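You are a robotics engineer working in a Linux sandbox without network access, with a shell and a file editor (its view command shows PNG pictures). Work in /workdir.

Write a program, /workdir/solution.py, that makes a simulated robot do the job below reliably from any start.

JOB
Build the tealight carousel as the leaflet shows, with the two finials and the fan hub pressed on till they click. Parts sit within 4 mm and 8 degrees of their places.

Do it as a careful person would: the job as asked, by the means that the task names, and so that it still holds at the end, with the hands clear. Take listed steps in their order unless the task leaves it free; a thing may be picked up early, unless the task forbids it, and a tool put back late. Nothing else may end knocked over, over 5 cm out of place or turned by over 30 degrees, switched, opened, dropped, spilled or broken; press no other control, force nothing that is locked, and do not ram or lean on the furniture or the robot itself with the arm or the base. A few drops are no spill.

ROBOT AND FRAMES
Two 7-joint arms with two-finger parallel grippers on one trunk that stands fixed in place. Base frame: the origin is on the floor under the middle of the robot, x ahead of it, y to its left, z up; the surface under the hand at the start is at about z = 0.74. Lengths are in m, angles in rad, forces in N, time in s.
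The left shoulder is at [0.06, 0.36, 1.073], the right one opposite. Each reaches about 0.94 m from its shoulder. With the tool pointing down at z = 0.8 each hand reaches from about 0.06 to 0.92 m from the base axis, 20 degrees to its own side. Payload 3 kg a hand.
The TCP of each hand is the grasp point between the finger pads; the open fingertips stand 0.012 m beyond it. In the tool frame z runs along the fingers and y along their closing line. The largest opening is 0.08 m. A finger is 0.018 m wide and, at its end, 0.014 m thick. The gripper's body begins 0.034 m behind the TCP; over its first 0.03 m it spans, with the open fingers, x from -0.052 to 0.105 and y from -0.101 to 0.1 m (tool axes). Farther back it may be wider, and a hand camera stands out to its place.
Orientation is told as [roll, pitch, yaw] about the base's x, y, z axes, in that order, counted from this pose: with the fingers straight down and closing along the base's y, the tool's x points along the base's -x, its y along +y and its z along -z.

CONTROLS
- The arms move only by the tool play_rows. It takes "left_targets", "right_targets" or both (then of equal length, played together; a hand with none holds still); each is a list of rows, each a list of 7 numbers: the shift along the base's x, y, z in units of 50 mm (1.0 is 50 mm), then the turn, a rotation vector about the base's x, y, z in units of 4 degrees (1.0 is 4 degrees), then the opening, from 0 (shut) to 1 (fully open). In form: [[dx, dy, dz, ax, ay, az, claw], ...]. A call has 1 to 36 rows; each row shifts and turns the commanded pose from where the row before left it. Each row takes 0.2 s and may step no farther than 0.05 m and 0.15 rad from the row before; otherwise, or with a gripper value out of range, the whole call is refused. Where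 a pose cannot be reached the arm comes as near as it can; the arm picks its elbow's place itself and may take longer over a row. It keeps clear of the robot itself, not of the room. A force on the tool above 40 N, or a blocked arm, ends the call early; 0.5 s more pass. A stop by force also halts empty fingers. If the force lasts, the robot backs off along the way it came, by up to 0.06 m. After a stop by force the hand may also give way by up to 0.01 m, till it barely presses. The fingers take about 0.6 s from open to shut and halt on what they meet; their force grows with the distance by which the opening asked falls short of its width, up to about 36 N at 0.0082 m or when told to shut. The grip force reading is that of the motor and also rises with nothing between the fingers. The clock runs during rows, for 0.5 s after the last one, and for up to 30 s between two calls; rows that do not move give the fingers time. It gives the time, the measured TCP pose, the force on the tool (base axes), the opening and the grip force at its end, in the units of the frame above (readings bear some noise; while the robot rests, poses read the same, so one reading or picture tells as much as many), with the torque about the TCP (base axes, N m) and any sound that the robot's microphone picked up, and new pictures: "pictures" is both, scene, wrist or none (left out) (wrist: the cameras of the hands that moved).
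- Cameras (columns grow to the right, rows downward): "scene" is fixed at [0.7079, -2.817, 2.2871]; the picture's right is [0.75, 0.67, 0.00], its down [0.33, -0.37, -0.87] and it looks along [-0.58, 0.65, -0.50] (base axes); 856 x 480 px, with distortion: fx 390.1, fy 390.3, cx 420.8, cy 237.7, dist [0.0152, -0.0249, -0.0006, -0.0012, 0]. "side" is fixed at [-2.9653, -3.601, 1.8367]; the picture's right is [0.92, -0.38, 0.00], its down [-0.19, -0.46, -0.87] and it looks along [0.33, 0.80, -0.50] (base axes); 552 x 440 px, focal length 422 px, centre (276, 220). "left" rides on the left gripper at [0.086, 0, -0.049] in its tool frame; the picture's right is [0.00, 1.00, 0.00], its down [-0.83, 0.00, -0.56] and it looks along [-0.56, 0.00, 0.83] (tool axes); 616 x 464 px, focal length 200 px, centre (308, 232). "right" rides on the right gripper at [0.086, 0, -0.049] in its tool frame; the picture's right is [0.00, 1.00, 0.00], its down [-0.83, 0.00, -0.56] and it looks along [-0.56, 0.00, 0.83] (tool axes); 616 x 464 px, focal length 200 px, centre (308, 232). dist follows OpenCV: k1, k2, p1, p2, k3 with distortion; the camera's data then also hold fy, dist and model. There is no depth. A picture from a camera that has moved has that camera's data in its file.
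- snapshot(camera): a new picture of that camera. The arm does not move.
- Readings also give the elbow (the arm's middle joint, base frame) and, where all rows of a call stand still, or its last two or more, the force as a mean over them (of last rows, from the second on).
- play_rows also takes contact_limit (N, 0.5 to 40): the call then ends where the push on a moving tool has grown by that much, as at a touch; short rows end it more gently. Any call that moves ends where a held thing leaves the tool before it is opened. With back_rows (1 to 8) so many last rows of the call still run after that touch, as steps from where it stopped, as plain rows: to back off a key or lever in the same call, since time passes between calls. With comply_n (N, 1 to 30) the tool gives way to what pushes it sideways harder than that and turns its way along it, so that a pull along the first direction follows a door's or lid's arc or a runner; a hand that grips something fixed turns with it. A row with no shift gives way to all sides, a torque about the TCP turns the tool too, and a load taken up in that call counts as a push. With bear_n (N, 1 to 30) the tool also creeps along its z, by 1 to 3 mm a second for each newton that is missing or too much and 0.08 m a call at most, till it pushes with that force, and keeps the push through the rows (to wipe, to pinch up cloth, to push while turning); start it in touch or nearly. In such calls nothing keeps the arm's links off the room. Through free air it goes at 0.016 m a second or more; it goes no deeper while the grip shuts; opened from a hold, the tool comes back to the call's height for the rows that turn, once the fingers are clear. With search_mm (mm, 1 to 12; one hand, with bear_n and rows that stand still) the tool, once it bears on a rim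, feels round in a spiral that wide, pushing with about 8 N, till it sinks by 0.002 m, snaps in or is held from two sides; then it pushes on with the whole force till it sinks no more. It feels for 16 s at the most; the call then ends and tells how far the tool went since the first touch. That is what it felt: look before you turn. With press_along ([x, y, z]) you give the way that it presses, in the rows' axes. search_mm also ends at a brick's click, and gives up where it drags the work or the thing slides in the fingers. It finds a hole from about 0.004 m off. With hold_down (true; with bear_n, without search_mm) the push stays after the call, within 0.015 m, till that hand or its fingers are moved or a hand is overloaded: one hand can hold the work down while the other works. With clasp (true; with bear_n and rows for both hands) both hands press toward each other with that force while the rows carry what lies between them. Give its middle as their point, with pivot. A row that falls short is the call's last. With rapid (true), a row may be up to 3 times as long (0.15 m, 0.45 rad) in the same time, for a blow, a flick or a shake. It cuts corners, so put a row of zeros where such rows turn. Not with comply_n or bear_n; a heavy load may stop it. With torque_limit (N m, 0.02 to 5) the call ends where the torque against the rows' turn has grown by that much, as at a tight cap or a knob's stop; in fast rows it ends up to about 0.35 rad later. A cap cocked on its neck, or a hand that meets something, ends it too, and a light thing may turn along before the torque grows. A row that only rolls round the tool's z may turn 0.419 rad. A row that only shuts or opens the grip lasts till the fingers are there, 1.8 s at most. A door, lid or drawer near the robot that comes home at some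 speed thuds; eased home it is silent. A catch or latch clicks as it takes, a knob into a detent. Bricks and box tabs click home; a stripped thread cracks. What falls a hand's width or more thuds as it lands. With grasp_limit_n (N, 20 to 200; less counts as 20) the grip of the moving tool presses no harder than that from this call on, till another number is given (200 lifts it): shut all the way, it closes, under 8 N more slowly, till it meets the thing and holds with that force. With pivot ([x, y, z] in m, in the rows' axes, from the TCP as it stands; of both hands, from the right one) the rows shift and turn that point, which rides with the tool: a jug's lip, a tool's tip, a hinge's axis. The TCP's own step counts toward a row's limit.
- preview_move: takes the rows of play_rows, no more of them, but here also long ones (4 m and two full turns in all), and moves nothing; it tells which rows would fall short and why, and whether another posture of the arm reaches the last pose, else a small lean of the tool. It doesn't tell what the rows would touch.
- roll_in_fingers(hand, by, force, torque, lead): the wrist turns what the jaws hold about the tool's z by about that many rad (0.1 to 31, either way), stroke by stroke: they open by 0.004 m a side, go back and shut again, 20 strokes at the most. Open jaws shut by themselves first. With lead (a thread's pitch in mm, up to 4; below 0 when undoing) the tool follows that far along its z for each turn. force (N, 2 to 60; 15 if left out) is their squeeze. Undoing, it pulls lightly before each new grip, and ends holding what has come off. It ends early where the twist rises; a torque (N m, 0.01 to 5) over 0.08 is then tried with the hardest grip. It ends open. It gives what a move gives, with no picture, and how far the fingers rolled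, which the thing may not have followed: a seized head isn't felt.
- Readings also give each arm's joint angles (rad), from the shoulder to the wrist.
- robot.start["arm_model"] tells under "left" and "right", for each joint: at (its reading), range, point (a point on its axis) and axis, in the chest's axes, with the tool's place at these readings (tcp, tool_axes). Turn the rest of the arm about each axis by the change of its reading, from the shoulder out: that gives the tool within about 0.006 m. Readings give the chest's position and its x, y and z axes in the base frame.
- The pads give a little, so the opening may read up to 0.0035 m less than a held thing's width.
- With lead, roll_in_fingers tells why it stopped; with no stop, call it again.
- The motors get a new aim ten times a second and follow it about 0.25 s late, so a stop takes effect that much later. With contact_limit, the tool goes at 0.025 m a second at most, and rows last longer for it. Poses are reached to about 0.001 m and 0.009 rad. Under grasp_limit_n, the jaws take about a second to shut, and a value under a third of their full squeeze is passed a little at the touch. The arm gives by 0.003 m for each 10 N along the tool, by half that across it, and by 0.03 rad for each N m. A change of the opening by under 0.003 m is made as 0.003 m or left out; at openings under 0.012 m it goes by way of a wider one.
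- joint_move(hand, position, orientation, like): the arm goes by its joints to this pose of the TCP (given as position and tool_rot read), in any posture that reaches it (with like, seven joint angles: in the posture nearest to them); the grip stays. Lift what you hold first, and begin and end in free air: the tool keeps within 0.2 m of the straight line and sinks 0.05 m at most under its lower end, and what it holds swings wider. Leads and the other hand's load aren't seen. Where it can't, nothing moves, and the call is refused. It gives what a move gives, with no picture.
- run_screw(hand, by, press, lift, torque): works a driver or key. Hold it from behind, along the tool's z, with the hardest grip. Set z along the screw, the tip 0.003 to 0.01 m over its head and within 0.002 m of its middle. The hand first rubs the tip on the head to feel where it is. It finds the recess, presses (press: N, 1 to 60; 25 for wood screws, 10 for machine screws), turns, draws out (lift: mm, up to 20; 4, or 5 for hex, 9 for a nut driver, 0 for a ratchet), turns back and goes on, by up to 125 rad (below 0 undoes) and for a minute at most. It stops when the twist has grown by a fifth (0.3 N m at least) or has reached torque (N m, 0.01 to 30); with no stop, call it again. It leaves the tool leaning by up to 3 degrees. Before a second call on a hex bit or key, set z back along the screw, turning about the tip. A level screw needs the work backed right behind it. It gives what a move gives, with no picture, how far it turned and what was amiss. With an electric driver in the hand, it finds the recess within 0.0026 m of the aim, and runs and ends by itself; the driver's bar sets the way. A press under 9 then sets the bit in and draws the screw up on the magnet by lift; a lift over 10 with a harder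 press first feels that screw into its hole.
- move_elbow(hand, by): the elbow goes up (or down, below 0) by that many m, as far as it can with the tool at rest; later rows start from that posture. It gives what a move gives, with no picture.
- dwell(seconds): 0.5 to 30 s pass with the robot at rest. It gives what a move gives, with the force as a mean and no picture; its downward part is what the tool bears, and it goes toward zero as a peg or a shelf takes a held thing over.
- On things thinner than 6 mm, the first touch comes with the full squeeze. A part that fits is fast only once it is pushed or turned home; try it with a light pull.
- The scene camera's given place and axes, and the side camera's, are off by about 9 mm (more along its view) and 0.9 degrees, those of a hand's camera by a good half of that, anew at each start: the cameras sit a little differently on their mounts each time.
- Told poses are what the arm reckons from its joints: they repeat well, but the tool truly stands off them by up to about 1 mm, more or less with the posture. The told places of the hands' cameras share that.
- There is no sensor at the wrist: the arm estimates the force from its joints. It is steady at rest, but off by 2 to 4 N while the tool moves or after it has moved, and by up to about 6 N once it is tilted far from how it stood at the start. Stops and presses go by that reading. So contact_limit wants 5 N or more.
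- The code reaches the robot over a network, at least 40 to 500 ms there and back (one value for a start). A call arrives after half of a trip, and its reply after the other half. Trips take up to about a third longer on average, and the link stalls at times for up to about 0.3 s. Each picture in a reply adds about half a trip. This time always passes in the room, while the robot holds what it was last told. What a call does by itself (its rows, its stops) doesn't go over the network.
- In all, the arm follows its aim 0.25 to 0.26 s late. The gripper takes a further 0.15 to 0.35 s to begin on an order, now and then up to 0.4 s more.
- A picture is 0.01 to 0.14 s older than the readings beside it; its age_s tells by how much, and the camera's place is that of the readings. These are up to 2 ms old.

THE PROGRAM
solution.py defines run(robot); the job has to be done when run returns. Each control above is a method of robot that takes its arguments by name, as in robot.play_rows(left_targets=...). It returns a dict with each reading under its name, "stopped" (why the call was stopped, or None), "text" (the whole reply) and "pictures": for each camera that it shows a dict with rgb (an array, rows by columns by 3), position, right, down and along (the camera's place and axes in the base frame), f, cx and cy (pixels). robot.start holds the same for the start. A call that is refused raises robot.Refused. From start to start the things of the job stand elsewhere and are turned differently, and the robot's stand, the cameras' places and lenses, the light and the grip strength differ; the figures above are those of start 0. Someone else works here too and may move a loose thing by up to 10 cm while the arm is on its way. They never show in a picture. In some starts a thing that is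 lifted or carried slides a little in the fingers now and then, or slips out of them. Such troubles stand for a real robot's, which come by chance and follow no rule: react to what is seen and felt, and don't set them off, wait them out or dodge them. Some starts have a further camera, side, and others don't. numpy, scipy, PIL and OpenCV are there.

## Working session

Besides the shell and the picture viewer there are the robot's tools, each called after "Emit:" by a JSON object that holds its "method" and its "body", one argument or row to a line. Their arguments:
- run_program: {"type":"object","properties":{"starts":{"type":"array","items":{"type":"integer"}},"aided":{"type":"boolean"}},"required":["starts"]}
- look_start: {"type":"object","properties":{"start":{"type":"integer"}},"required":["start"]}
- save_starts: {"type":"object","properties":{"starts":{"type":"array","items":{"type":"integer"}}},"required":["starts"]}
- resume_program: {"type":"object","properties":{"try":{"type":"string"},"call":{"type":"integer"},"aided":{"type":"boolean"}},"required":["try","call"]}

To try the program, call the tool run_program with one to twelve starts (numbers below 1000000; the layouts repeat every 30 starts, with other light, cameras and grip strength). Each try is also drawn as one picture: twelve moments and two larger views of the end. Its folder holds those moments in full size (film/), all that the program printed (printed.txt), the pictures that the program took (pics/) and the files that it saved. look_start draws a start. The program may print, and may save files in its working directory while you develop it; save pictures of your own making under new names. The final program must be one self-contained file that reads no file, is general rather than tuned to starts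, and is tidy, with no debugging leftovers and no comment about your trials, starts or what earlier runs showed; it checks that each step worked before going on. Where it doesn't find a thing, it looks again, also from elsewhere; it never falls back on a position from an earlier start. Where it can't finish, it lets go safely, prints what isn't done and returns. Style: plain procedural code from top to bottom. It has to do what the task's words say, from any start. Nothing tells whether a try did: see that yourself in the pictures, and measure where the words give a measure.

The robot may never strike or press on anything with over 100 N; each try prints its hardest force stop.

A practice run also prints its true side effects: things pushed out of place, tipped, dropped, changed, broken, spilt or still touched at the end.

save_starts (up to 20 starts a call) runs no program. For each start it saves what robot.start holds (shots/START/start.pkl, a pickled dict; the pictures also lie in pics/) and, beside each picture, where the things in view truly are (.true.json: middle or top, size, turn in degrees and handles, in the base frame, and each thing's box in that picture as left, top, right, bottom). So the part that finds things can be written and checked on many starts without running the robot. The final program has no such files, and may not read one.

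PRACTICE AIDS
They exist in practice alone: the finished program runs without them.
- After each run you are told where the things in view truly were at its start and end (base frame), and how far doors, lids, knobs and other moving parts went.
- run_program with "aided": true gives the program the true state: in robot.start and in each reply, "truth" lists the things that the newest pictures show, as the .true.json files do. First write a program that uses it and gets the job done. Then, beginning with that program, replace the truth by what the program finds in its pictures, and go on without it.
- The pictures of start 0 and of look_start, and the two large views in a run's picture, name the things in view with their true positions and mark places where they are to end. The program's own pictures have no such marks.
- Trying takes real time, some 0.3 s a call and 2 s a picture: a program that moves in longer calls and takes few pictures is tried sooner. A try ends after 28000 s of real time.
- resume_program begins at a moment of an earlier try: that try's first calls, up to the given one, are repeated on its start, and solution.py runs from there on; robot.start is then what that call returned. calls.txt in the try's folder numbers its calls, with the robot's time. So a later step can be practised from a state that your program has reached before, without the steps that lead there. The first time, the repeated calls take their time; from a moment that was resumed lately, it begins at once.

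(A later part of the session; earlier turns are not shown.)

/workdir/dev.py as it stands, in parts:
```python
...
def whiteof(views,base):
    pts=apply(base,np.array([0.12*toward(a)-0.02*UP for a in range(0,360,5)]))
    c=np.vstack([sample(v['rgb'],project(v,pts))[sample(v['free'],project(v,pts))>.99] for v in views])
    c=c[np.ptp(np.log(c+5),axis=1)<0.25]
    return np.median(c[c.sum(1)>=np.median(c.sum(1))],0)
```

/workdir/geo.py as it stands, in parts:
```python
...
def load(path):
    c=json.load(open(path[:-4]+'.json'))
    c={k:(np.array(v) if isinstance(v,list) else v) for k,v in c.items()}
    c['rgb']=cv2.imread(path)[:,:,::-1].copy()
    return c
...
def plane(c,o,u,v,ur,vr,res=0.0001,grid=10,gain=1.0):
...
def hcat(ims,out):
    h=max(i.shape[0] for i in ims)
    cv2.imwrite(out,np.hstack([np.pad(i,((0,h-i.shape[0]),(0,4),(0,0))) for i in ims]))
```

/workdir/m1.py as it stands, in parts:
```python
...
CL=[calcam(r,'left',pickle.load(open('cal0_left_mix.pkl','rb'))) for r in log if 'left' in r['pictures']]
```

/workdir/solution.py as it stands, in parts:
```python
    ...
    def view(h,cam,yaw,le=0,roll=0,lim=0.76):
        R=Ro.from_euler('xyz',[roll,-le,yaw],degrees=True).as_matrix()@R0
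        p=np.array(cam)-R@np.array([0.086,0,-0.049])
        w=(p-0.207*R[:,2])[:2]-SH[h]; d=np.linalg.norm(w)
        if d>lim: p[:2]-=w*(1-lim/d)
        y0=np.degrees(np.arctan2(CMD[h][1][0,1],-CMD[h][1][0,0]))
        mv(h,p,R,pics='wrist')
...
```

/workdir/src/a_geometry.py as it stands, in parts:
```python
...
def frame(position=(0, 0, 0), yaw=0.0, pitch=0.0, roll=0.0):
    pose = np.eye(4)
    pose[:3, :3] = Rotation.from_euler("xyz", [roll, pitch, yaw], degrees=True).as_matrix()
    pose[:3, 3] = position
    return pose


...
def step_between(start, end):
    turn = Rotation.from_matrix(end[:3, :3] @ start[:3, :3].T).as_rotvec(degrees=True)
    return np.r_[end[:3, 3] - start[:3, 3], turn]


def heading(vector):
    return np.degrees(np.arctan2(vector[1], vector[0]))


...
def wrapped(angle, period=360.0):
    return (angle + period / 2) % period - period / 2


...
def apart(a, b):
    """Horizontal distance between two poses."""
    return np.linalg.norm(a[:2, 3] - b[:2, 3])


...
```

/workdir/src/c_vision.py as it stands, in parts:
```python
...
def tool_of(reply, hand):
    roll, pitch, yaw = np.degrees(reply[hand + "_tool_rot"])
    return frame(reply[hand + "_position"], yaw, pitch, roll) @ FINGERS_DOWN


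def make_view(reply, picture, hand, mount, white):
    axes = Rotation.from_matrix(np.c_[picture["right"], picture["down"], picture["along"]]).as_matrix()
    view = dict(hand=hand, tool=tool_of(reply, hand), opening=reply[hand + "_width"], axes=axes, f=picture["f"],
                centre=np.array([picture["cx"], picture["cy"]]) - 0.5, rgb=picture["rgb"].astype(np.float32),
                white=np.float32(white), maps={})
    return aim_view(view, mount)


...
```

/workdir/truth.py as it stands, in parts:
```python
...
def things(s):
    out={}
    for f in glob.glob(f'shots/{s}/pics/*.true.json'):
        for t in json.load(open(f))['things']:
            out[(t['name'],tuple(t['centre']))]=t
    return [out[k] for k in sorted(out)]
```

```bash
cd /workdir; cat src/c_vision.py; cat dev.py ds.py t1.py lib0.py truth.py mont.py vw.py
```

```text
# ---------------------------------------------------------------- seeing

CAMERA_PLACE = np.array([0.086, 0.0, -0.049])
FINGERS_DOWN = np.diag([-1.0, 1.0, -1.0, 1.0])


def tool_of(reply, hand):
    roll, pitch, yaw = np.degrees(reply[hand + "_tool_rot"])
    return frame(reply[hand + "_position"], yaw, pitch, roll) @ FINGERS_DOWN


def make_view(reply, picture, hand, mount, white):
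    axes = Rotation.from_matrix(np.c_[picture["right"], picture["down"], picture["along"]]).as_matrix()
    view = dict(hand=hand, tool=tool_of(reply, hand), opening=reply[hand + "_width"], axes=axes, f=picture["f"],
                centre=np.array([picture["cx"], picture["cy"]]) - 0.5, rgb=picture["rgb"].astype(np.float32),
                white=np.float32(white), maps={})
    return aim_view(view, mount)


def project(view, points):
    local = (points - view["camera"][:3, 3]) @ view["camera"][:3, :3]
    return view["centre"] + view["f"] * local[..., :2] / np.maximum(local[..., 2:], 0.005)


def sample(image, pixels):
    """The image's values at pixel positions of any shape; 0 outside it."""
    flat = np.clip(pixels, -9, 9999).reshape(-1, 2).astype(np.float32)
    grid = np.pad(flat, ((0, 512 - len(flat) % 512), (0, 0))).reshape(-1, 512, 2)
    values = cv2.remap(image, grid, None, cv2.INTER_LINEAR)
    return values.reshape(-1, *image.shape[2:])[:len(flat)].reshape(pixels.shape[:-1] + image.shape[2:])


def hand_pieces(opening):
    """Fingers and palm as convex pieces in the tool frame."""
    finger = MM * np.array([[x, y, z] for x in (-10.5, 10.5)
                            for y, z in ((-0.5, 13), (15, 13), (27, -18), (27, -36), (-0.5, -36))])
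    finger[:, 1] += opening / 2
    return [finger, finger * [1, -1, 1], block((-23, 23), (-102, 102), (-33, -70))]


def place_camera(view, mount):
    view["camera"] = np.eye(4)
    view["camera"][:3, :3] = view["axes"] @ Rotation.from_rotvec(mount[3:], degrees=True).as_matrix()
    view["camera"][:3, 3] = apply(view["tool"], CAMERA_PLACE + mount[:3])


def aim_view(view, mount):
    """Corrects the view's camera by its mounting error and masks the hand out of the picture."""
    place_camera(view, mount)
    free = np.zeros(view["rgb"].shape[:2], np.float32)
    free[3:-3, 3:-3] = 1
    for piece in hand_pieces(view["opening"]):
        hull = cv2.convexHull(project(view, apply(view["tool"], piece)).astype(np.int32))
        cv2.fillConvexPoly(free, hull, 0)
    view["free"] = cv2.erode(free, np.ones((3, 3)))
    return view


def likeness(view, colour):
    """Per pixel, from 0 to 1, how well the picture matches a colour."""
    if colour not in view["maps"]:
        soft = cv2.GaussianBlur(view["rgb"], (0, 0), 1.0) / view["white"] + 0.04
        light = soft.mean(axis=2)
        if colour == "dark":
            distance = light / cv2.GaussianBlur(light, (0, 0), 7) / 0.7
        else:
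            red, blue, tolerance = COLOURS[colour]
            distance = np.hypot(np.log(soft[..., 0] / soft[..., 1]) - red,
                                np.log(soft[..., 2] / soft[..., 1]) - blue) / tolerance
        match = 1 / (1 + distance ** 4)
        if colour in ("wax", "paper"):
            match *= np.clip((light - 0.45) / 0.25, 0, 1)
        view["maps"][colour] = match.astype(np.float32)
    return view["maps"][colour]


def trace(view, pose, corners):
    """Points along a convex piece's outline in the picture: in the part's frame, as pixels, and their normals."""
    pixels = project(view, apply(pose, corners))
    order = cv2.convexHull(pixels.astype(np.float32), returnPoints=False)[:, 0]
    order = np.r_[order, order[0]]
    sides = np.diff(pixels[order], axis=0)
    lengths = np.linalg.norm(sides, axis=1) + 1e-9
    ends = np.cumsum(lengths)
    along = np.linspace(0, ends[-1], int(np.clip(ends[-1] / 2.5, 10, 160)), endpoint=False) + 1e-6
    side = np.minimum(np.searchsorted(ends, along), len(ends) - 1)
    share = (1 - (ends[side] - along) / lengths[side])[:, None]
    points = corners[order[side]] * (1 - share) + corners[order[side + 1]] * share
    normals = sides[side][:, ::-1] * [1, -1] / lengths[side, None]
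    return points, project(view, apply(pose, points)), normals


def covered(pixels, outline):
    """Which pixels lie within (or just at) a traced outline."""
    _, border, normals = outline
    return ((pixels[:, None] - border) * normals).sum(axis=2).max(axis=1) < 0.7


def outlines(view, part, pose):
    """The visible outlines of a part as (colour, points, pixels, normals)."""
    traces = [trace(view, pose, corners) for _, corners in part["pieces"]]
    result = []
    for (colour, _), own in zip(part["pieces"], traces):
        keep = np.ones(len(own[0]), bool)
        for other in traces:
            if other is not own:
                keep &= ~covered(own[1], other)
        result.append((colour, *(array[keep] for array in own)))
    flats = [("dark", hole, 0.45) for hole in part["holes"]]
    if "face" in part:
        flats.append(("wax", part["face"], 0.15))
    for colour, corners, least in flats:
        sight = view["camera"][:3, 3] - apply(pose, corners.mean(axis=0))
        if sight @ pose[:3, 2] > least * np.linalg.norm(sight):
            result.append((colour, *trace(view, pose, corners)))
    return result


def find_edges(view, part, pose, span):
    """Looks up to span pixels across the part's outline for its true edge.

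    Gives one row for each outline point in view: the point (3), its edge's pixel (2), the normal (2) and a weight.
    """
    rows = [np.zeros((0, 8))]
    offsets = np.arange(-span - 2.5, span + 2.6, 0.5)
    for colour, points, pixels, normals in outlines(view, part, pose):
        seen = sample(view["free"], pixels) > 0.99
        if not seen.any():
            continue
        points, pixels, normals = points[seen], pixels[seen], normals[seen]
        across = pixels[:, None] + normals[:, None] * offsets[:, None]
        along = normals[:, None, ::-1] * [0.8, -0.8]
        rgb = sum(sample(view["rgb"], across + side * along) for side in (-1, 0, 1)) / (3 * view["white"])
        match = sample(likeness(view, colour), across) * sample(view["free"], across)
        change = np.linalg.norm(rgb[:, 6:-2] - rgb[:, 2:-6], axis=2)
        strength = change * match[:, :-8] * (1.0 if colour == "metal" else 1.15 - match[:, 8:])
        peaks = (change[:, 1:-1] >= change[:, :-2]) & (change[:, 1:-1] >= change[:, 2:])
        strength = strength[:, 1:-1] * peaks * sample(view["free"], across[:, 9:-1])
        best = np.argmax(strength / (1 + (offsets[5:-5] / span) ** 2), axis=1)
        index = np.arange(len(best))
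        before, at, after = (change[index, best + k] for k in range(3))
        offset = offsets[best + 5] + 0.25 * np.clip((after - before) / (2 * at - before - after + 1e-9), -1, 1)
        weight = np.clip((strength[index, best] - 0.015) / 0.05, 0, 1)
        rows.append(np.c_[points, pixels + normals * offset[:, None], normals, weight])
    return np.vstack(rows)


def misfit(view, pose, edges):
    """How many pixels each outline point lies off its edge."""
    return ((project(view, apply(pose, edges[:, :3])) - edges[:, 3:5]) * edges[:, 5:7]).sum(axis=1)


def support(views, pose, edges):
    """The share of the outline in view that lies on an edge of the right colour."""
    good = np.concatenate([rows[:, 7] * (np.abs(misfit(view, pose, rows)) < 1.0) for view, rows in zip(views, edges)])
    return good.sum() / max(len(good), 20)


def robust(errors, scale):
    return np.sign(errors) * scale * np.sqrt(np.log1p((errors / scale) ** 2))


def fit(views, part, pose, play, spans=(6, 3, 2)):
    """Moves a part onto its edges in the views. play: how far it may be off (x, y, z in mm, then degrees).

    Gives the pose and its support.
    """
    play = np.array(play, float) * [MM, MM, MM, 1, 1, 1]
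    free = np.eye(6)[:, play > 0] * play[:, None]
    values = np.zeros(free.shape[1])
    for span in spans:
        edges = [find_edges(view, part, nudged(pose, free @ values), span) for view in views]

        def errors(trial):
            moved = nudged(pose, free @ trial)
            return np.concatenate([rows[:, 7] * robust(misfit(view, moved, rows), span / 4)
                                   for view, rows in zip(views, edges)] + [trial])

        values = least_squares(errors, values, max_nfev=8).x
    pose = nudged(pose, free @ values)
    return pose, support(views, pose, edges)


def colour_score(views, colour, points):
    """The mean match with a colour over points (... x n x 3) in all views that show them."""
    total = weight = 0
    for view in views:
        pixels = project(view, points)
        free = sample(view["free"], pixels)
        total = total + (free * sample(likeness(view, colour), pixels)).sum(axis=-1)
        weight = weight + free.sum(axis=-1)
    return total / np.maximum(weight, 0.6 * points.shape[-2])


def spin_onto_holes(views, part, pose, period):
    """The pose turned about its own axis till its holes lie on dark spots."""
    middles = np.array([hole.mean(axis=0) for hole in part["holes"]])
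    poses = [pose @ frame(yaw=yaw) for yaw in np.arange(-period / 2, period / 2, 1.0)]
    scores = colour_score(views, "dark", np.array([apply(each, middles) for each in poses]))
    return poses[np.argmax(np.convolve(np.r_[scores[-2:], scores, scores[:2]], np.ones(5), "valid"))]


def solve_mount(views, base):
    """Finds how the camera truly sits on the hand from several views of the base.

    Gives the mounting error, the base's pose and the support of the worst view.
    """
    scale = np.array([10 * MM] * 3 + [1.0] * 3 + [20 * MM, 20 * MM, 5 * MM, 10.0])
    values = np.zeros(10)

    def arrange(trial):
        trial = trial * scale
        for view in views:
            place_camera(view, trial[:6])
        return nudged(base, np.r_[trial[6:9], 0, 0, trial[9]])

    for span in (28, 10, 4, 3, 2, 2):
        pose = arrange(values)
        for view in views:
            aim_view(view, values[:6] * scale[:6])
        if span == 3:
            spun = spin_onto_holes(views, PARTS["base"], pose, 180)
            base[:3, :3], pose = spun[:3, :3], spun
        part = PARTS["base"] if span <= 3 else dict(PARTS["base"], holes=[])
        edges = [find_edges(view, part, pose, span) for view in views]

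        def errors(trial):
            moved = arrange(trial)
            return np.concatenate([rows[:, 7] * robust(misfit(view, moved, rows), span / 4)
                                   for view, rows in zip(views, edges)] + [trial])

        values = least_squares(errors, values, max_nfev=15).x
    pose = arrange(values)
    return values[:6] * scale[:6], pose, min(support([view], pose, [rows]) for view, rows in zip(views, edges))


import glob,sys,time,pickle
exec(''.join(open(f).read() for f in sorted(glob.glob('/workdir/src/[a-y]_*.py'))))
from ds import loadrun
from mont import mont
np.set_printoptions(precision=2,suppress=True,linewidth=170)
def draw(view,items,scale=3,pad=25,span=2,gain=None):
    "items: [(part,pose)] ; crop around them, rot180"
    P=np.vstack([o[2] for part,pose in items for o in outlines(view,part,pose)])
    x0,y0=np.clip(P.min(0)-pad,0,[600,450]).astype(int);x1,y1=np.clip(P.max(0)+pad,[x0+8,y0+8],[616,464]).astype(int)
    im=np.clip(view['rgb'][y0:y1,x0:x1,::-1]*(gain or 170/view['white'].mean()),0,255).astype('u1')
    if scale>20: scale=scale/max(im.shape[:2])
    im=cv2.resize(im,None,fx=scale,fy=scale,interpolation=cv2.INTER_CUBIC)
    for part,pose in items:
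        for o in outlines(view,part,pose):
            for u in o[2]:
                q=((u-[x0,y0]+.5)*scale-.5); cv2.circle(im,(int(q[0]*8),int(q[1]*8)),6,(0,255,255) if sample(view['free'],u[None])[0]>.99 else (255,0,255),-1,cv2.LINE_AA,3)
    return im[::-1,::-1].copy()
def whiteof(views,base):
    pts=apply(base,np.array([0.12*toward(a)-0.02*UP for a in range(0,360,5)]))
    c=np.vstack([sample(v['rgb'],project(v,pts))[sample(v['free'],project(v,pts))>.99] for v in views])
    c=c[np.ptp(np.log(c+5),axis=1)<0.25]
    return np.median(c[c.sum(1)>=np.median(c.sum(1))],0)
import glob,pickle,cv2,numpy as np,os
def loadrun(d):
    log=pickle.load(open(d+'/log.pkl','rb'))
    files={h:sorted(glob.glob(f'{d}/pics/*_{h}.png'))[1:] for h in ('left','right')}
    out=[]
    for r in log:
        for h,c in r['pictures'].items():
            c['file']=files[h].pop(0); c['rgb']=cv2.imread(c['file'])[:,:,::-1].copy(); out.append((h,r))
    return out
from dev import *
import truth
for s in (1,5,16,22,11,10):
    L=loadrun(f'runs/007_start{s}')
    b=[t for t in truth.things(s) if 'base' in t['name']][0]
    out={}
    for h in ('right','left'):
        V=[make_view(r,r['pictures'][h],h,np.zeros(6),[150,150,145]) for hh,r in L if hh==h]
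        base=frame(np.array(b['centre'])+[0.004,-0.003,0.01],20)
        w=whiteof(V[:6],base)
        for v in V: v['white']=w
        t=time.time();m,p,sup=solve_mount(V[:6],base)
        print(s,h,w,'mount',m[:3]*1000,m[3:],'base',p[:3,3]*1000,heading(p[:3,0]).round(1),b['centre'],b['yaw'],round(sup,2),round(time.time()-t,1))
        for v in V: aim_view(v,m)
        d=np.array([step_between(p,fit([v],PARTS['base'],p,[3,3,0,0,0,3])[0]) for v in V[:6]])
        print('    dx',d[:,0]*1000,'dy',d[:,1]*1000,'yaw',d[:,5])
        out[h]=(m,w,p)
    pickle.dump(out,open(f'runs/007_start{s}/cal.pkl','wb'))
mont([draw(v,[(PARTS['base'],p)],520) for v in V[:6]],'v/a.png',3)
import numpy as np, cv2, json, pickle
from scipy.spatial.transform import Rotation as Ro
R0=np.diag([-1.,1,-1])
def rot(roll=0,pitch=0,yaw=0): return Ro.from_euler('xyz',[roll,pitch,yaw],degrees=True).as_matrix()@R0
def lean(yaw,pitch): return Ro.from_euler('yz',[pitch,yaw],degrees=True).as_matrix()@R0
S={};CMD={};CLAW={'left':1.,'right':1.};LOG=[]
def pose(h):
    r=S['r']; return np.array(r[h+'_position']),Ro.from_euler('xyz',r[h+'_tool_rot']).as_matrix()@R0
def init(robot):
    S['r']=robot.start
    for h in CLAW:
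        CMD[h]=pose(h); CLAW[h]=min(1.0,robot.start[h+'_width']/0.08)
def move(robot,h,p=None,R=None,claw=None,step=0.04,pics='none',settle=0,quiet=False,**kw):
    p0,Rc=CMD[h]
    if R is None: R=Rc
    if p is None: p=p0
    if claw is not None: CLAW[h]=claw
    d=np.array(p)-p0; w=Ro.from_matrix(R@Rc.T).as_rotvec()
    n=int(max(1,np.ceil(np.linalg.norm(d)/step),np.ceil(np.linalg.norm(w)/0.13)))
    if pics!='none': settle=max(settle,3)
    rows=[[*(d/n/0.05),*(np.degrees(w)/n/4),CLAW[h]]]*n+[[0]*6+[CLAW[h]]]*settle
    r=robot.play_rows(**{h+'_targets':[list(map(float,x)) for x in rows]},pictures=pics,**kw)
    S['r']=r; CMD[h]=(np.array(p,float),R)
    extra={k:v for k,v in r.items() if k not in robot.start and k not in('truth',) and 'allow a turn' not in k}
    if r['stopped'] or any('reach' in k for k in extra): CMD[h]=pose(h)
    if not quiet or r['stopped'] or extra: print(h[0],np.round(p,4),r[h+'_position'],r[h+'_tool_rot'],r[h+'_ft_force'],r[h+'_width'],r['stopped'],r['time'],extra or '')
    LOG.append(r)
    return r
import json,glob,pickle
def things(s):
    out={}
    for f in glob.glob(f'shots/{s}/pics/*.true.json'):
        for t in json.load(open(f))['things']:
            out[(t['name'],tuple(t['centre']))]=t
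    return [out[k] for k in sorted(out)]
import sys,cv2,numpy as np
def mont(files,out,cols=2,scale=1.0,crop=None):
    ims=[]
    for f in files:
        im=cv2.imread(f) if isinstance(f,str) else f
        if crop: im=im[crop[1]:crop[3],crop[0]:crop[2]]
        im=cv2.resize(im,None,fx=scale,fy=scale,interpolation=cv2.INTER_CUBIC)
        ims.append(im)
    h=max(i.shape[0] for i in ims);w=max(i.shape[1] for i in ims)
    rows=(len(ims)+cols-1)//cols
    M=np.zeros((rows*h,cols*w,3),np.uint8)
    for k,i in enumerate(ims):
        M[k//cols*h:k//cols*h+i.shape[0],k%cols*w:k%cols*w+i.shape[1]]=i
    cv2.imwrite(out,M)
#!/usr/bin/env python3
# vw.py out cols scale crop(x0,y0,x1,y1|-) files...   (rotated 180 deg)
import sys,cv2,numpy as np
from mont import mont
out,cols,sc,crop=sys.argv[1:5]
ims=[]
for f in sys.argv[5:]:
    im=cv2.imread(f)
    if crop!='-':
        x0,y0,x1,y1=map(int,crop.split(',')); im=im[y0:y1,x0:x1]
    im=cv2.resize(im[::-1,::-1],None,fx=float(sc),fy=float(sc),interpolation=cv2.INTER_CUBIC)
    cv2.putText(im,f.split('/')[-1][:-4],(4,14),0,0.5,(0,255,255),1)
    ims.append(im)
mont(ims,out,int(cols))
```

```bash
cd /workdir; cat solution.py; cat geo.py; cat m1.py; ls runs runs/007_start5 runs/007_start5/pics | head -80
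```

```text
import numpy as np, cv2, json, pickle
from scipy.spatial.transform import Rotation as Ro
R0=np.diag([-1.,1,-1])
def rot(roll=0,pitch=0,yaw=0): return Ro.from_euler('xyz',[roll,pitch,yaw],degrees=True).as_matrix()@R0
def lean(yaw,pitch): return Ro.from_euler('yz',[pitch,yaw],degrees=True).as_matrix()@R0
S={};CMD={};CLAW={'left':1.,'right':1.};LOG=[]
def pose(h):
    r=S['r']; return np.array(r[h+'_position']),Ro.from_euler('xyz',r[h+'_tool_rot']).as_matrix()@R0
def init(robot):
    S['r']=robot.start
    for h in CLAW:
        CMD[h]=pose(h); CLAW[h]=min(1.0,robot.start[h+'_width']/0.08)
def move(robot,h,p=None,R=None,claw=None,step=0.04,pics='none',settle=0,quiet=False,**kw):
    p0,Rc=CMD[h]
    if R is None: R=Rc
    if p is None: p=p0
    if claw is not None: CLAW[h]=claw
    d=np.array(p)-p0; w=Ro.from_matrix(R@Rc.T).as_rotvec()
    n=int(max(1,np.ceil(np.linalg.norm(d)/step),np.ceil(np.linalg.norm(w)/0.13)))
    if pics!='none': settle=max(settle,3)
    rows=[[*(d/n/0.05),*(np.degrees(w)/n/4),CLAW[h]]]*n+[[0]*6+[CLAW[h]]]*settle
    r=robot.play_rows(**{h+'_targets':[list(map(float,x)) for x in rows]},pictures=pics,**kw)
    S['r']=r; CMD[h]=(np.array(p,float),R)
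    extra={k:v for k,v in r.items() if k not in robot.start and k not in('truth',) and 'allow a turn' not in k}
    if r['stopped'] or any('reach' in k for k in extra): CMD[h]=pose(h)
    if not quiet or r['stopped'] or extra: print(h[0],np.round(p,4),r[h+'_position'],r[h+'_tool_rot'],r[h+'_ft_force'],r[h+'_width'],r['stopped'],r['time'],extra or '')
    LOG.append(r)
    return r
SH={'left':np.array([0.06,0.36]),'right':np.array([0.06,-0.36])}
def run(robot):
    init(robot)
    def mv(h,p,R,**k):
        import io,contextlib
        with contextlib.redirect_stdout(io.StringIO()): r=move(robot,h,p,R,quiet=True,**k)
        for kk in r:
            if 'reach' in kk: print(h,np.round(p,3),r[kk][:150])
        if r['stopped']: print('STOP',r['stopped'])
        return r
    def view(h,cam,yaw,le=0,roll=0,lim=0.76):
        R=Ro.from_euler('xyz',[roll,-le,yaw],degrees=True).as_matrix()@R0
        p=np.array(cam)-R@np.array([0.086,0,-0.049])
        w=(p-0.207*R[:,2])[:2]-SH[h]; d=np.linalg.norm(w)
        if d>lim: p[:2]-=w*(1-lim/d)
        y0=np.degrees(np.arctan2(CMD[h][1][0,1],-CMD[h][1][0,0]))
        mv(h,p,R,pics='wrist')
    b=np.array([t for t in robot.start['truth'] if t['name']=='carousel base'][0]['centre'])
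    mv('left',[0.35,0.5,1.05],rot())
    for h in ('right','left'):
        CMD[h]=pose(h)
        v=b[:2]-SH[h]; be=np.degrees(np.arctan2(v[1],v[0]))
        for dy,le,ro,back,z in [(0,0,0,0.10,1.04),(-80,0,0,0.06,0.96),(0,0,20,0.06,0.96),(80,0,0,0.06,0.96),(0,25,0,0.14,0.92),(0,-20,0,0.0,0.98)]:
            a=np.radians(be+dy)
            view(h,[b[0]-back*np.cos(a),b[1]-back*np.sin(a),z],be+dy,le,ro)
        if h=='right':
            view(h,[b[0]-0.15,b[1]-0.25,1.0],0)
            view(h,[b[0]-0.05,b[1]-0.50,1.0],60)
            view(h,[b[0]+0.05,b[1]-0.25,1.0],-45)
            mv('right',[0.35,-0.5,1.05],rot())
        else:
            view(h,[b[0]-0.22,b[1]+0.20,0.97],0)
            view(h,[b[0]-0.0,b[1]+0.05,0.97],70)
            view(h,[b[0]-0.0,b[1]+0.2,0.97],0)
            view(h,[b[0]+0.1,b[1]+0.36,0.97],-90)
            view(h,[b[0]+0.27,b[1]+0.25,0.99],-160)
    for r in LOG:
        for c in r['pictures'].values(): c.pop('rgb')
    pickle.dump(LOG,open('log.pkl','wb'))
import numpy as np, cv2, json, pickle
def load(path):
    c=json.load(open(path[:-4]+'.json'))
    c={k:(np.array(v) if isinstance(v,list) else v) for k,v in c.items()}
    c['rgb']=cv2.imread(path)[:,:,::-1].copy()
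    return c
def proj(c,P):
    d=np.asarray(P,float)-c['position']
    z=d@c['along']
    return np.stack([c['cx']+c['f']*(d@c['right'])/z,c['cy']+c['f']*(d@c['down'])/z],-1)
def back(c,uv,z):
    uv=np.asarray(uv,float)
    d=c['along']+((uv[...,0:1]-c['cx'])/c['f'])*c['right']+((uv[...,1:2]-c['cy'])/c['f'])*c['down']
    return c['position']+d*((z-c['position'][2])/d[...,2:3])
def ortho(c,x0,x1,y0,y1,z,res):
    xs=np.arange(x1,x0,-res);ys=np.arange(y1,y0,-res)
    X,Y=np.meshgrid(xs,ys,indexing='ij')
    uv=proj(c,np.stack([X,Y,np.full_like(X,z)],-1)).astype(np.float32)
    return cv2.remap(c['rgb'],uv[...,0],uv[...,1],cv2.INTER_CUBIC)
from scipy.spatial.transform import Rotation as Ro
R0=np.diag([-1.,1,-1])
_al=np.array([-0.5622,0,0.8270]);_al/=np.linalg.norm(_al);_ri=np.array([0,1.,0]);MC=np.array([_ri,np.cross(_al,_ri),_al]).T
MP=np.array([0.086,0,-0.049])
def orthon(C):
    u,s,v=np.linalg.svd(C);return u@v
def calcam(r,h,x,mode='mix'):
    c=r['pictures'][h]
    C=orthon(np.array([c['right'],c['down'],c['along']]).T);R=C@MC.T
    p=c['position'] if mode=='cam' else r[h+'_position']+R@MP
    p=p+R@x[:3]; C=C@Ro.from_rotvec(x[3:6]).as_matrix()
    return dict(position=p,right=C[:,0],down=C[:,1],along=C[:,2],f=c['f'],cx=c['cx']-.5,cy=c['cy']-.5,rgb=c['rgb'])
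def plane(c,o,u,v,ur,vr,res=0.0001,grid=10,gain=1.0):
    "picture on plane o+a*u+b*v (a right, b up), ranges in mm, tick labels"
    o,u,v=map(np.array,(o,u,v))
    a=np.arange(ur[0]*1e-3,ur[1]*1e-3,res);b=np.arange(vr[1]*1e-3,vr[0]*1e-3,-res)
    A,B=np.meshgrid(a,b)
    uv=proj(c,o+A[...,None]*u+B[...,None]*v).astype('f4')
    im=cv2.remap(c['rgb'],uv[...,0],uv[...,1],cv2.INTER_CUBIC)[:,:,::-1]
    im=np.clip(im*gain,0,255).astype('u1').copy()
    for k in range(int(np.ceil(ur[0]/grid))*grid,ur[1],grid):
        x=int(round((k-ur[0])*1e-3/res))
        for m in range(int(np.ceil(vr[0]/grid))*grid,vr[1],grid):
            y=int(round((vr[1]-m)*1e-3/res)); cv2.drawMarker(im,(x,y),(255,255,0),cv2.MARKER_CROSS,5,1)
        cv2.putText(im,str(k),(x-8,im.shape[0]-3),0,0.35,(0,255,255),1)
    for m in range(int(np.ceil(vr[0]/grid))*grid,vr[1],grid):
        cv2.putText(im,str(m),(0,int(round((vr[1]-m)*1e-3/res))+3),0,0.35,(0,255,255),1)
    return im
def side(c,p,ur,vr,**k):
    d=np.array([p[0],p[1],0])-c['position'];d[2]=0;d/=np.linalg.norm(d)
    return plane(c,[p[0],p[1],0],np.cross(d,[0,0,1]),[0,0,1],ur,vr,**k)
def top(c,p,r,**k):
    return plane(c,p,[0,-1,0],[1,0,0],(-r,r),(-r,r),**k)
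def hcat(ims,out):
    h=max(i.shape[0] for i in ims)
    cv2.imwrite(out,np.hstack([np.pad(i,((0,h-i.shape[0]),(0,4),(0,0))) for i in ims]))
from geo import *
log=pickle.load(open('runs/006_start0/log.pkl','rb'))
CR=[calcam(r,'right',pickle.load(open('cal0_right_mix.pkl','rb'))) for r in log if 'right' in r['pictures']]
CL=[calcam(r,'left',pickle.load(open('cal0_left_mix.pkl','rb'))) for r in log if 'left' in r['pictures']]
runs:
003_start0
004_start0
005_start0
006_start0
007_start1
007_start10
007_start11
007_start16
007_start22
007_start5

runs/007_start5:
cal.pkl
calls.txt
film
film.png
log.pkl
pics
printed.txt
solution.py

runs/007_start5/pics:
000_left.json
000_left.png
000_right.json
000_right.png
000_scene.json
000_scene.png
000_side.json
000_side.png
002_right.json
002_right.png
003_right.json
003_right.png
005_right.json
005_right.png
006_right.json
006_right.png
008_right.json
008_right.png
009_right.json
009_right.png
011_right.json
011_right.png
012_right.json
012_right.png
014_right.json
014_right.png
017_left.json
017_left.png
018_left.json
018_left.png
020_left.json
020_left.png
021_left.json
021_left.png
023_left.json
023_left.png
024_left.json
024_left.png
026_left.json
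026_left.png
027_left.json
027_left.png
029_left.json
029_left.png
030_left.json
030_left.png
032_left.json
032_left.png
```

View /workdir/start0/pics/000_left.png

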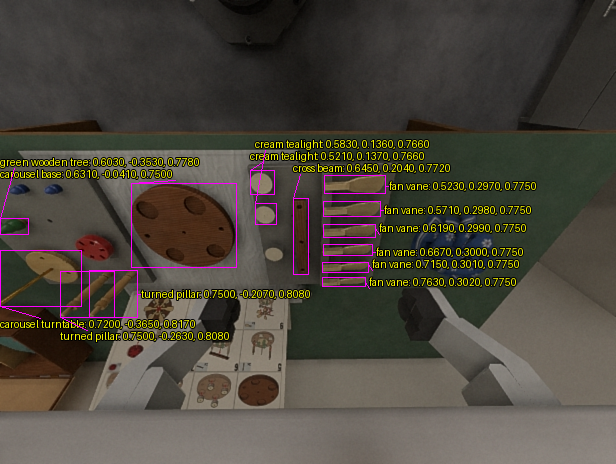

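View /workdir/start0/pics/000_right.png

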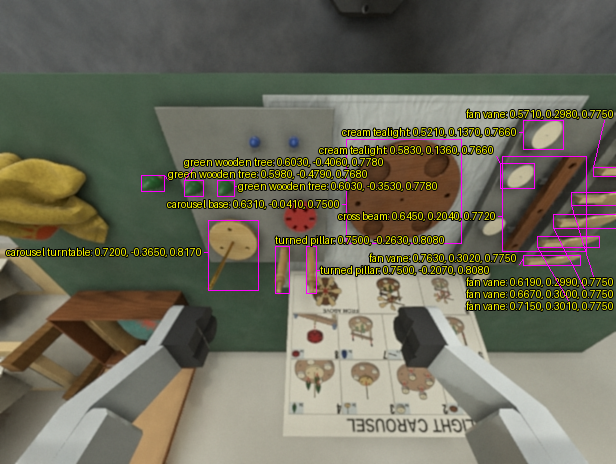

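```bash
cd /workdir; cat > src/d_motion.py <<'EOF'
# ---------------------------------------------------------------- moving

SHOULDERS = {"left": np.array([0.06, 0.36, 1.073]), "right": np.array([0.06, -0.36, 1.073])}
WRIST_MIDDLE = {"left": -45.0, "right": 45.0}
ROW_UNITS = np.array([0.05] * 3 + [4.0] * 3)
ARMS = {hand: dict(mount=np.zeros(6), white=np.full(3, 150.0), opening=0.08) for hand in HANDS}
STATE = dict(robot=None, reply=None, hand=None, aim=None)


def tool_now(hand):
    return tool_of(STATE["reply"], hand)


def aim_of(hand):
    """The commanded pose; that of a hand that has been idle is where it stands."""
    return STATE["aim"] if STATE["hand"] == hand else tool_now(hand)


def coordinates(hand, tool):
    """x, y, z, yaw, pitch and roll of a tool pose, the yaw counted as the wrist's last joint would turn."""
    roll, pitch, yaw = Rotation.from_matrix((tool @ FINGERS_DOWN)[:3, :3]).as_euler("xyz", degrees=True)
    middle = heading(tool[:3, 3] - SHOULDERS[hand]) + WRIST_MIDDLE[hand]
    return np.r_[tool[:3, 3], middle + wrapped(yaw - middle), pitch, roll]


def between(hand, start, end, stride):
    """Tool poses from start to end, at most stride apart."""
    start, end = coordinates(hand, start), coordinates(hand, end)
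    count = np.ceil(max(np.linalg.norm((end - start)[:3]) / stride, np.abs(end - start)[3:].sum() / 8, 1))
    return [frame(each[:3], *each[3:]) @ FINGERS_DOWN for each in np.linspace(start, end, int(count) + 1)[1:]]


def rows_along(hand, poses):
    claw = float(np.clip(ARMS[hand]["opening"] / 0.08, 0, 1))
    return [(step_between(start, end) / ROW_UNITS).tolist() + [claw]
            for start, end in zip([aim_of(hand)] + poses, poses)]


def play(hand, poses, pictures="none", **options):
    """Moves the tool through the poses, one a row. Gives the last reply."""
    for first in range(0, len(poses), 36):
        part = poses[first:first + 36]
        reply = STATE["robot"].play_rows(**{hand + "_targets": rows_along(hand, part)}, **options,
                                         pictures=pictures if first + 36 >= len(poses) else "none")
        astray = reply["stopped"] or "bear_n" in options or any("out of reach" in key for key in reply)
        STATE.update(reply=reply, hand=hand, aim=tool_of(reply, hand) if astray else part[-1])
        if astray:
            break
    return reply


def move(hand, *goals, stride=0.04, still=0, **options):
    """Moves the tool in straight lines through the goals."""
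    poses = [aim_of(hand)]
    for goal in goals:
        poses += between(hand, poses[-1], goal, stride)
    return play(hand, poses[1:] + poses[-1:] * still, **options)


def grip(hand, opening):
    """Sets the fingers' opening and gives the one they reach."""
    ARMS[hand]["opening"] = opening
    return play(hand, [aim_of(hand)] * 2)[hand + "_width"]


def look(hand, *goals, **options):
    """Moves through the goals, comes to rest and takes a view."""
    reply = move(hand, *goals, still=3, pictures="wrist", **options)
    return make_view(reply, reply["pictures"][hand], hand, ARMS[hand]["mount"], ARMS[hand]["white"])


EOF
cat > build.py <<'EOF'
#!/usr/bin/env python3
# build.py [extra files...] -> solution.py
import sys,glob
files=sorted(glob.glob('/workdir/src/[a-y]_*.py'))+sys.argv[1:]
open('/workdir/solution.py','w').write(''.join(open(f).read() for f in files).rstrip()+'\n')
EOF
chmod +x build.py
cat > t2.py <<'EOF'
from dev import *
log=pickle.load(open('runs/006_start0/log.pkl','rb'))
V={h:[make_view(r,r['pictures'][h],h,(lambda m:np.r_[m[:3],np.degrees(m[3:6])])(pickle.load(open(f'cal0_{h}_mix.pkl','rb'))),[150,150,145]) for r in log if h in r['pictures']] for h in HANDS}
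for h in HANDS:
    w=whiteof(V[h][:6],frame([.631,-.041,.76])); print(h,w,pickle.load(open(f'cal0_{h}_mix.pkl','rb'))[:6].tolist())
    for v in V[h]: v['white']=np.float32(w)
R=V['right'];L=V['left']
for k,vs,p in [('hub',R[13:16],[.66,-.227,.782]),('finial',R[19:20],[.525,-.295,.758]),('finial',R[19:20],[.525,-.235,.758]),('turntable',R[13:17],[.72,-.365,.758]),('pillar',R[12:16],[.75,-.207,.758]),('tree',R[17:19],[.603,-.353,.758])]:
    q,s=fit(vs,PARTS[k],frame(p),[10,10,0,0,0,0],(20,10,4,2)); print(k,q[:3,3]*1000,s)
EOF
python3 t2.py; python3 -c "
import truth
for t in truth.things(0): print(t)"
```

```text
left [110.73 107.41  99.75] [-0.0043226406213631614, -0.005768573730722584, -0.0029522291017588325, 0.0025032172436743995, 0.004303971054959635, 0.005890659033765424]
right [145.99 148.67 140.25] [-0.007008640038333562, 0.0012674106584152404, 0.008139062586787668, 0.0018072402054452872, 0.000303186773745869, -0.001261762741379784]
hub [ 658.26 -226.64  782.  ] 0.35949708113293033
finial [ 533.54 -295.3   758.  ] 0.7333333333333333
finial [ 533.66 -234.82  758.  ] 0.4909090909090909
turntable [ 720.51 -364.81  758.  ] 0.7099645935764937
pillar [ 750.14 -206.76  758.  ] 0.8230717536019183
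tree [ 604.39 -351.81  758.  ] 0.6099236595951868
{'name': 'carousel base', 'centre': [0.631, -0.041, 0.75], 'size': [0.2, 0.2, 0.02], 'yaw': -84.0, 'tilt': 0, 'foot_top_z': [0.74, 0.76], 'box': [131, 183, 236, 267]}
{'name': 'carousel turntable', 'centre': [0.72, -0.365, 0.817], 'size': [0.096, 0.096, 0.146], 'yaw': -90.0, 'tilt': 0, 'foot_top_z': [0.744, 0.89], 'box': [0, 250, 81, 306]}
{'name': 'cream tealight', 'centre': [0.521, 0.137, 0.766], 'size': [0.038, 0.038, 0.016], 'yaw': -14.0, 'tilt': 0, 'foot_top_z': [0.758, 0.774], 'box': [250, 170, 274, 194]}
{'name': 'cream tealight', 'centre': [0.583, 0.136, 0.766], 'size': [0.038, 0.038, 0.016], 'yaw': 160.0, 'tilt': 0, 'foot_top_z': [0.758, 0.774], 'box': [255, 203, 276, 224]}
{'name': 'cross beam', 'centre': [0.645, 0.204, 0.772], 'size': [0.186, 0.024, 0.012], 'yaw': 1.0, 'tilt': 0, 'foot_top_z': [0.766, 0.778], 'box': [293, 198, 308, 274]}
{'name': 'fan vane', 'centre': [0.523, 0.297, 0.775], 'size': [0.103, 0.039, 0.027], 'yaw': 91.0, 'tilt': 3, 'foot_top_z': [0.758, 0.791], 'box': [324, 175, 385, 193]}
{'name': 'fan vane', 'centre': [0.571, 0.298, 0.775], 'size': [0.103, 0.039, 0.027], 'yaw': 91.0, 'tilt': 3, 'foot_top_z': [0.758, 0.791], 'box': [323, 201, 380, 216]}
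{'name': 'fan vane', 'centre': [0.619, 0.299, 0.775], 'size': [0.103, 0.039, 0.027], 'yaw': 91.0, 'tilt': 3, 'foot_top_z': [0.758, 0.791], 'box': [323, 224, 375, 237]}
{'name': 'fan vane', 'centre': [0.667, 0.3, 0.775], 'size': [0.103, 0.039, 0.027], 'yaw': 91.0, 'tilt': 3, 'foot_top_z': [0.758, 0.791], 'box': [323, 244, 372, 255]}
{'name': 'fan vane', 'centre': [0.715, 0.301, 0.775], 'size': [0.103, 0.039, 0.027], 'yaw': 91.0, 'tilt': 3, 'foot_top_z': [0.758, 0.791], 'box': [322, 262, 368, 272]}
{'name': 'fan vane', 'centre': [0.763, 0.302, 0.775], 'size': [0.103, 0.039, 0.027], 'yaw': 91.0, 'tilt': 3, 'foot_top_z': [0.758, 0.791], 'box': [322, 277, 365, 286]}
{'name': 'green wooden tree', 'centre': [0.598, -0.479, 0.768], 'size': [0.024, 0.024, 0.056], 'yaw': 2.0, 'tilt': 0, 'foot_top_z': [0.74, 0.796]}
{'name': 'green wooden tree', 'centre': [0.603, -0.406, 0.778], 'size': [0.024, 0.024, 0.056], 'yaw': -90.0, 'tilt': 0, 'foot_top_z': [0.75, 0.806]}
{'name': 'green wooden tree', 'centre': [0.603, -0.353, 0.778], 'size': [0.024, 0.024, 0.056], 'yaw': -90.0, 'tilt': 0, 'foot_top_z': [0.75, 0.806], 'box': [0, 218, 28, 234]}
{'name': 'turned pillar', 'centre': [0.75, -0.263, 0.808], 'size': [0.018, 0.017, 0.129], 'yaw': -90.0, 'tilt': 0, 'foot_top_z': [0.744, 0.873], 'box': [60, 271, 114, 317]}
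{'name': 'turned pillar', 'centre': [0.75, -0.207, 0.808], 'size': [0.018, 0.017, 0.129], 'yaw': -90.0, 'tilt': 0, 'foot_top_z': [0.744, 0.873], 'box': [89, 270, 137, 317]}
```

```bash
cd /workdir; mkdir -p x; cat > x/common.py <<'EOF'
import pickle
LOG = []
NOTES = open("notes.txt", "w")
def note(*a):
    print(*[np.round(x, 4).tolist() if isinstance(x, np.ndarray) else x for x in a], file=NOTES, flush=True)
class Spy:
    def __init__(self, robot):
        self.robot = robot; self.start = robot.start; self.Refused = robot.Refused
    def __getattr__(self, name):
        def call(**k):
            r = getattr(self.robot, name)(**k)
            if name in ("play_rows", "joint_move"):
                h = "left" if "left_targets" in k or k.get("hand") == "left" else "right"
                extra = {a: b for a, b in r.items() if a not in self.start and "allow a turn" not in a and "mean" not in a}
                note("  #%d" % (len(LOG) + 1), name[0], h[0], len(k.get(h + "_targets", [])), {a: b for a, b in k.items() if "targets" not in a and a != "pictures"} or "",
                     "t=%.1f" % r["time"], r[h + "_position"], np.degrees(r[h + "_tool_rot"]).round(1), "F", np.array(r[h + "_ft_force"]).round(1), "w", r[h + "_width"], r[h + "_grip_force"], r["stopped"] or "", extra or "")
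            LOG.append({**r, "pictures": {c: {a: b for a, b in p.items() if a != "rgb"} for c, p in r.get("pictures", {}).items()}})
            return r
        return call
def dump():
    pickle.dump(LOG, open("log.pkl", "wb"))
EOF
cat > x/e1.py <<'EOF'
def T(p, yaw=0, pitch=0, roll=0): return frame(p, yaw, pitch, roll) @ FINGERS_DOWN
def run(robot):
    STATE.update(robot=Spy(robot), reply=robot.start)
    try: main()
    finally: dump()
def show(h, o, sgn, z, yaws):
    move(h, T([.45, -.03*sgn, z], 90*sgn))
    for yaw, pitch in yaws:
        move(h, T([.45, -.02*sgn, z if pitch == 0 else 1.0], yaw*sgn, pitch), still=3)
        look(o, aim_of(o))
    move(h, T([.45, -.03*sgn, 1.0], 90*sgn))
def take(h, p, yaw, op):
    move(h, T([p[0], p[1], .98], yaw)); grip(h, op)
    look(h, T([p[0], p[1], p[2]+.04], yaw))
    move(h, T(p, yaw), stride=.005, still=2)
    grip(h, 0)
    move(h, T([p[0], p[1], p[2]+.02], yaw), stride=.003)
    look(h, T([p[0], p[1], .98], yaw))
def back(h, p, yaw, op, dz=0):
    move(h, T([p[0], p[1], .98], yaw), T([p[0], p[1], p[2]+.04], yaw))
    move(h, T([p[0], p[1], p[2]+.016], yaw), stride=.003)
    move(h, T([p[0], p[1], p[2]-.004], yaw), stride=.001, contact_limit=8)
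    move(h, aim_of(h), still=3)
    grip(h, op)
    move(h, T([p[0], p[1], .98], yaw))
def main():
    move("left", T([.536, .2, 1.05]), T([.536, .04, 1.0], 0, 0, -89))
    for p, op, z in [([.6583, -.2266, .782], .08, 1.01), ([.5335, -.2953, .774], .04, 1.01), ([.6044, -.3518, .775], .05, 1.02), ([.7501, -.2068, .848], .05, 1.1)]:
        take("right", p, 0, op)
        show("right", "left", 1, z, [(90, 0), (90, -60)] if z < 1.05 else [(90, 0)])
        back("right", p, 0, op)
    p = [.7205, -.3648, .875]
    take("right", p, 0, .03); show("right", "left", 1, 1.115, [(90, 0)]); back("right", p, 0, .03)
    move("right", T([.45, -.4, 1.05]))
    move("left", T([.536, .2, 1.05]))
    move("right", T([.536, -.2, 1.05]), T([.536, -.04, 1.0], 0, 0, 89))
    p = [.6195, .268, .772]
    look("left", T([p[0], p[1], .85], -89))
EOF
./build.py x/common.py x/e1.py; python3 - <<'EOF'
from m1 import *
hcat([plane(CL[10],[.619,.299,.768],[0,-1,0],[1,0,0],(-65,65),(-70,70),res=.0002,gain=1.6)],'v/a.png')
EOF
```

```text
(no output)
```

View /workdir/v/a.png

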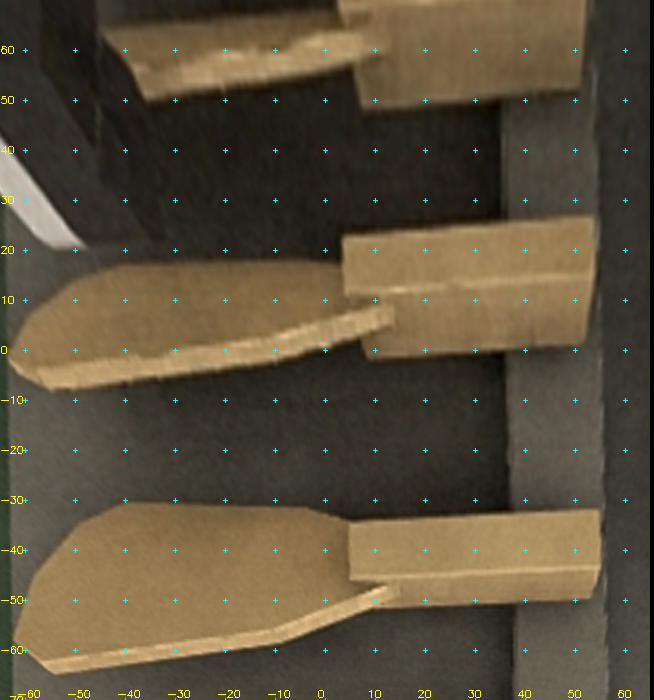

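```bash
cd /workdir; python3 - <<'EOF'
s=open('x/e1.py').read()
s=s[:s.index('    p = [.6195')]+'''    p = [.6194, .275, .779]
    take("left", p, -89, .03)
    move("left", T([.45, .15, 1.0], -89))
    for yaw, pitch, roll in [(0, 0, 0), (-45, 0, 0), (-90, 0, 0), (-180, 0, 0), (-180, 0, 60), (0, 0, -60)]:
        if (yaw, roll) == (0, -60): move("left", T([.45, .02, 1.0], -180), T([.45, .02, 1.0], 0))
        move("left", T([.45, .04 if yaw == -90 else .02, 1.005], yaw, pitch, roll), still=3)
        look("right", aim_of("right"))
    move("left", T([.45, .15, 1.0], -89))
    look("left", T([.619, .25, .90], -89))
    back("left", p, -89, .03)
'''
open('x/e1.py','w').write(s)
EOF
./build.py x/common.py x/e1.py
```

```text
(no output)
```

Emit:
{"method": "run_program", "body": {
  "starts": [0]
}}

```text
start 0: the program ran to its end; ended at 294 s after 124 calls; force stops 0; side effects: none; picture: runs/008_start0/film.png
truly, at the start (base frame, m): carousel base middle [0.631, -0.041, 0.75], turned -84.0 degrees; carousel turntable middle [0.72, -0.365, 0.817], turned -90.0 degrees; green wooden tree middle [0.598, -0.479, 0.768], turned 2.0 degrees; green wooden tree middle [0.603, -0.353, 0.778], turned -90.0 degrees; green wooden tree middle [0.603, -0.406, 0.778], turned -90.0 degrees; turned pillar middle [0.75, -0.207, 0.808], turned -90.0 degrees; turned pillar middle [0.75, -0.263, 0.808], turned -90.0 degrees; cross beam middle [0.645, 0.204, 0.772], turned 1.0 degrees; fan vane middle [0.523, 0.297, 0.775], turned 91.0 degrees; fan vane middle [0.571, 0.298, 0.775], turned 91.0 degrees; fan vane middle [0.619, 0.299, 0.775], turned 91.0 degrees; fan vane middle [0.667, 0.3, 0.775], turned 91.0 degrees; fan vane middle [0.715, 0.301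, 0.775], turned 91.0 degrees; fan vane middle [0.763, 0.302, 0.775], turned 91.0 degrees; cream tealight middle [0.521, 0.137, 0.766], turned -14.0 degrees; cream tealight middle [0.583, 0.136, 0.766], turned 160.0 degrees
truly, at the end (base frame, m): carousel base middle [0.631, -0.041, 0.75], turned -84.0 degrees; carousel turntable middle [0.72, -0.365, 0.817], turned -90.0 degrees; green wooden tree middle [0.598, -0.479, 0.768], turned 2.0 degrees; green wooden tree middle [0.603, -0.353, 0.778], turned -86.0 degrees; green wooden tree middle [0.603, -0.406, 0.778], turned -90.0 degrees; turned pillar middle [0.75, -0.207, 0.808], turned -90.0 degrees; turned pillar middle [0.75, -0.263, 0.808], turned -90.0 degrees; cross beam middle [0.645, 0.206, 0.772], turned 1.0 degrees; fan vane middle [0.524, 0.3, 0.775], turned 91.0 degrees; fan vane middle [0.572, 0.301, 0.775], turned 91.0 degrees; fan vane middle [0.619, 0.302, 0.775], turned 91.0 degrees; fan vane middle [0.668, 0.302, 0.775], turned 91.0 degrees; fan vane middle [0.716, 0.303, 0.775], turned 91.0 degrees; fan vane middle [0.764, 0.304, 0.775], turned 91.0 degrees; cream tealight middle [0.521, 0.14, 0.766], turned -14.0 degrees; cream tealight middle [0.583, 0.138, 0.766], turned 160.0 degrees
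```

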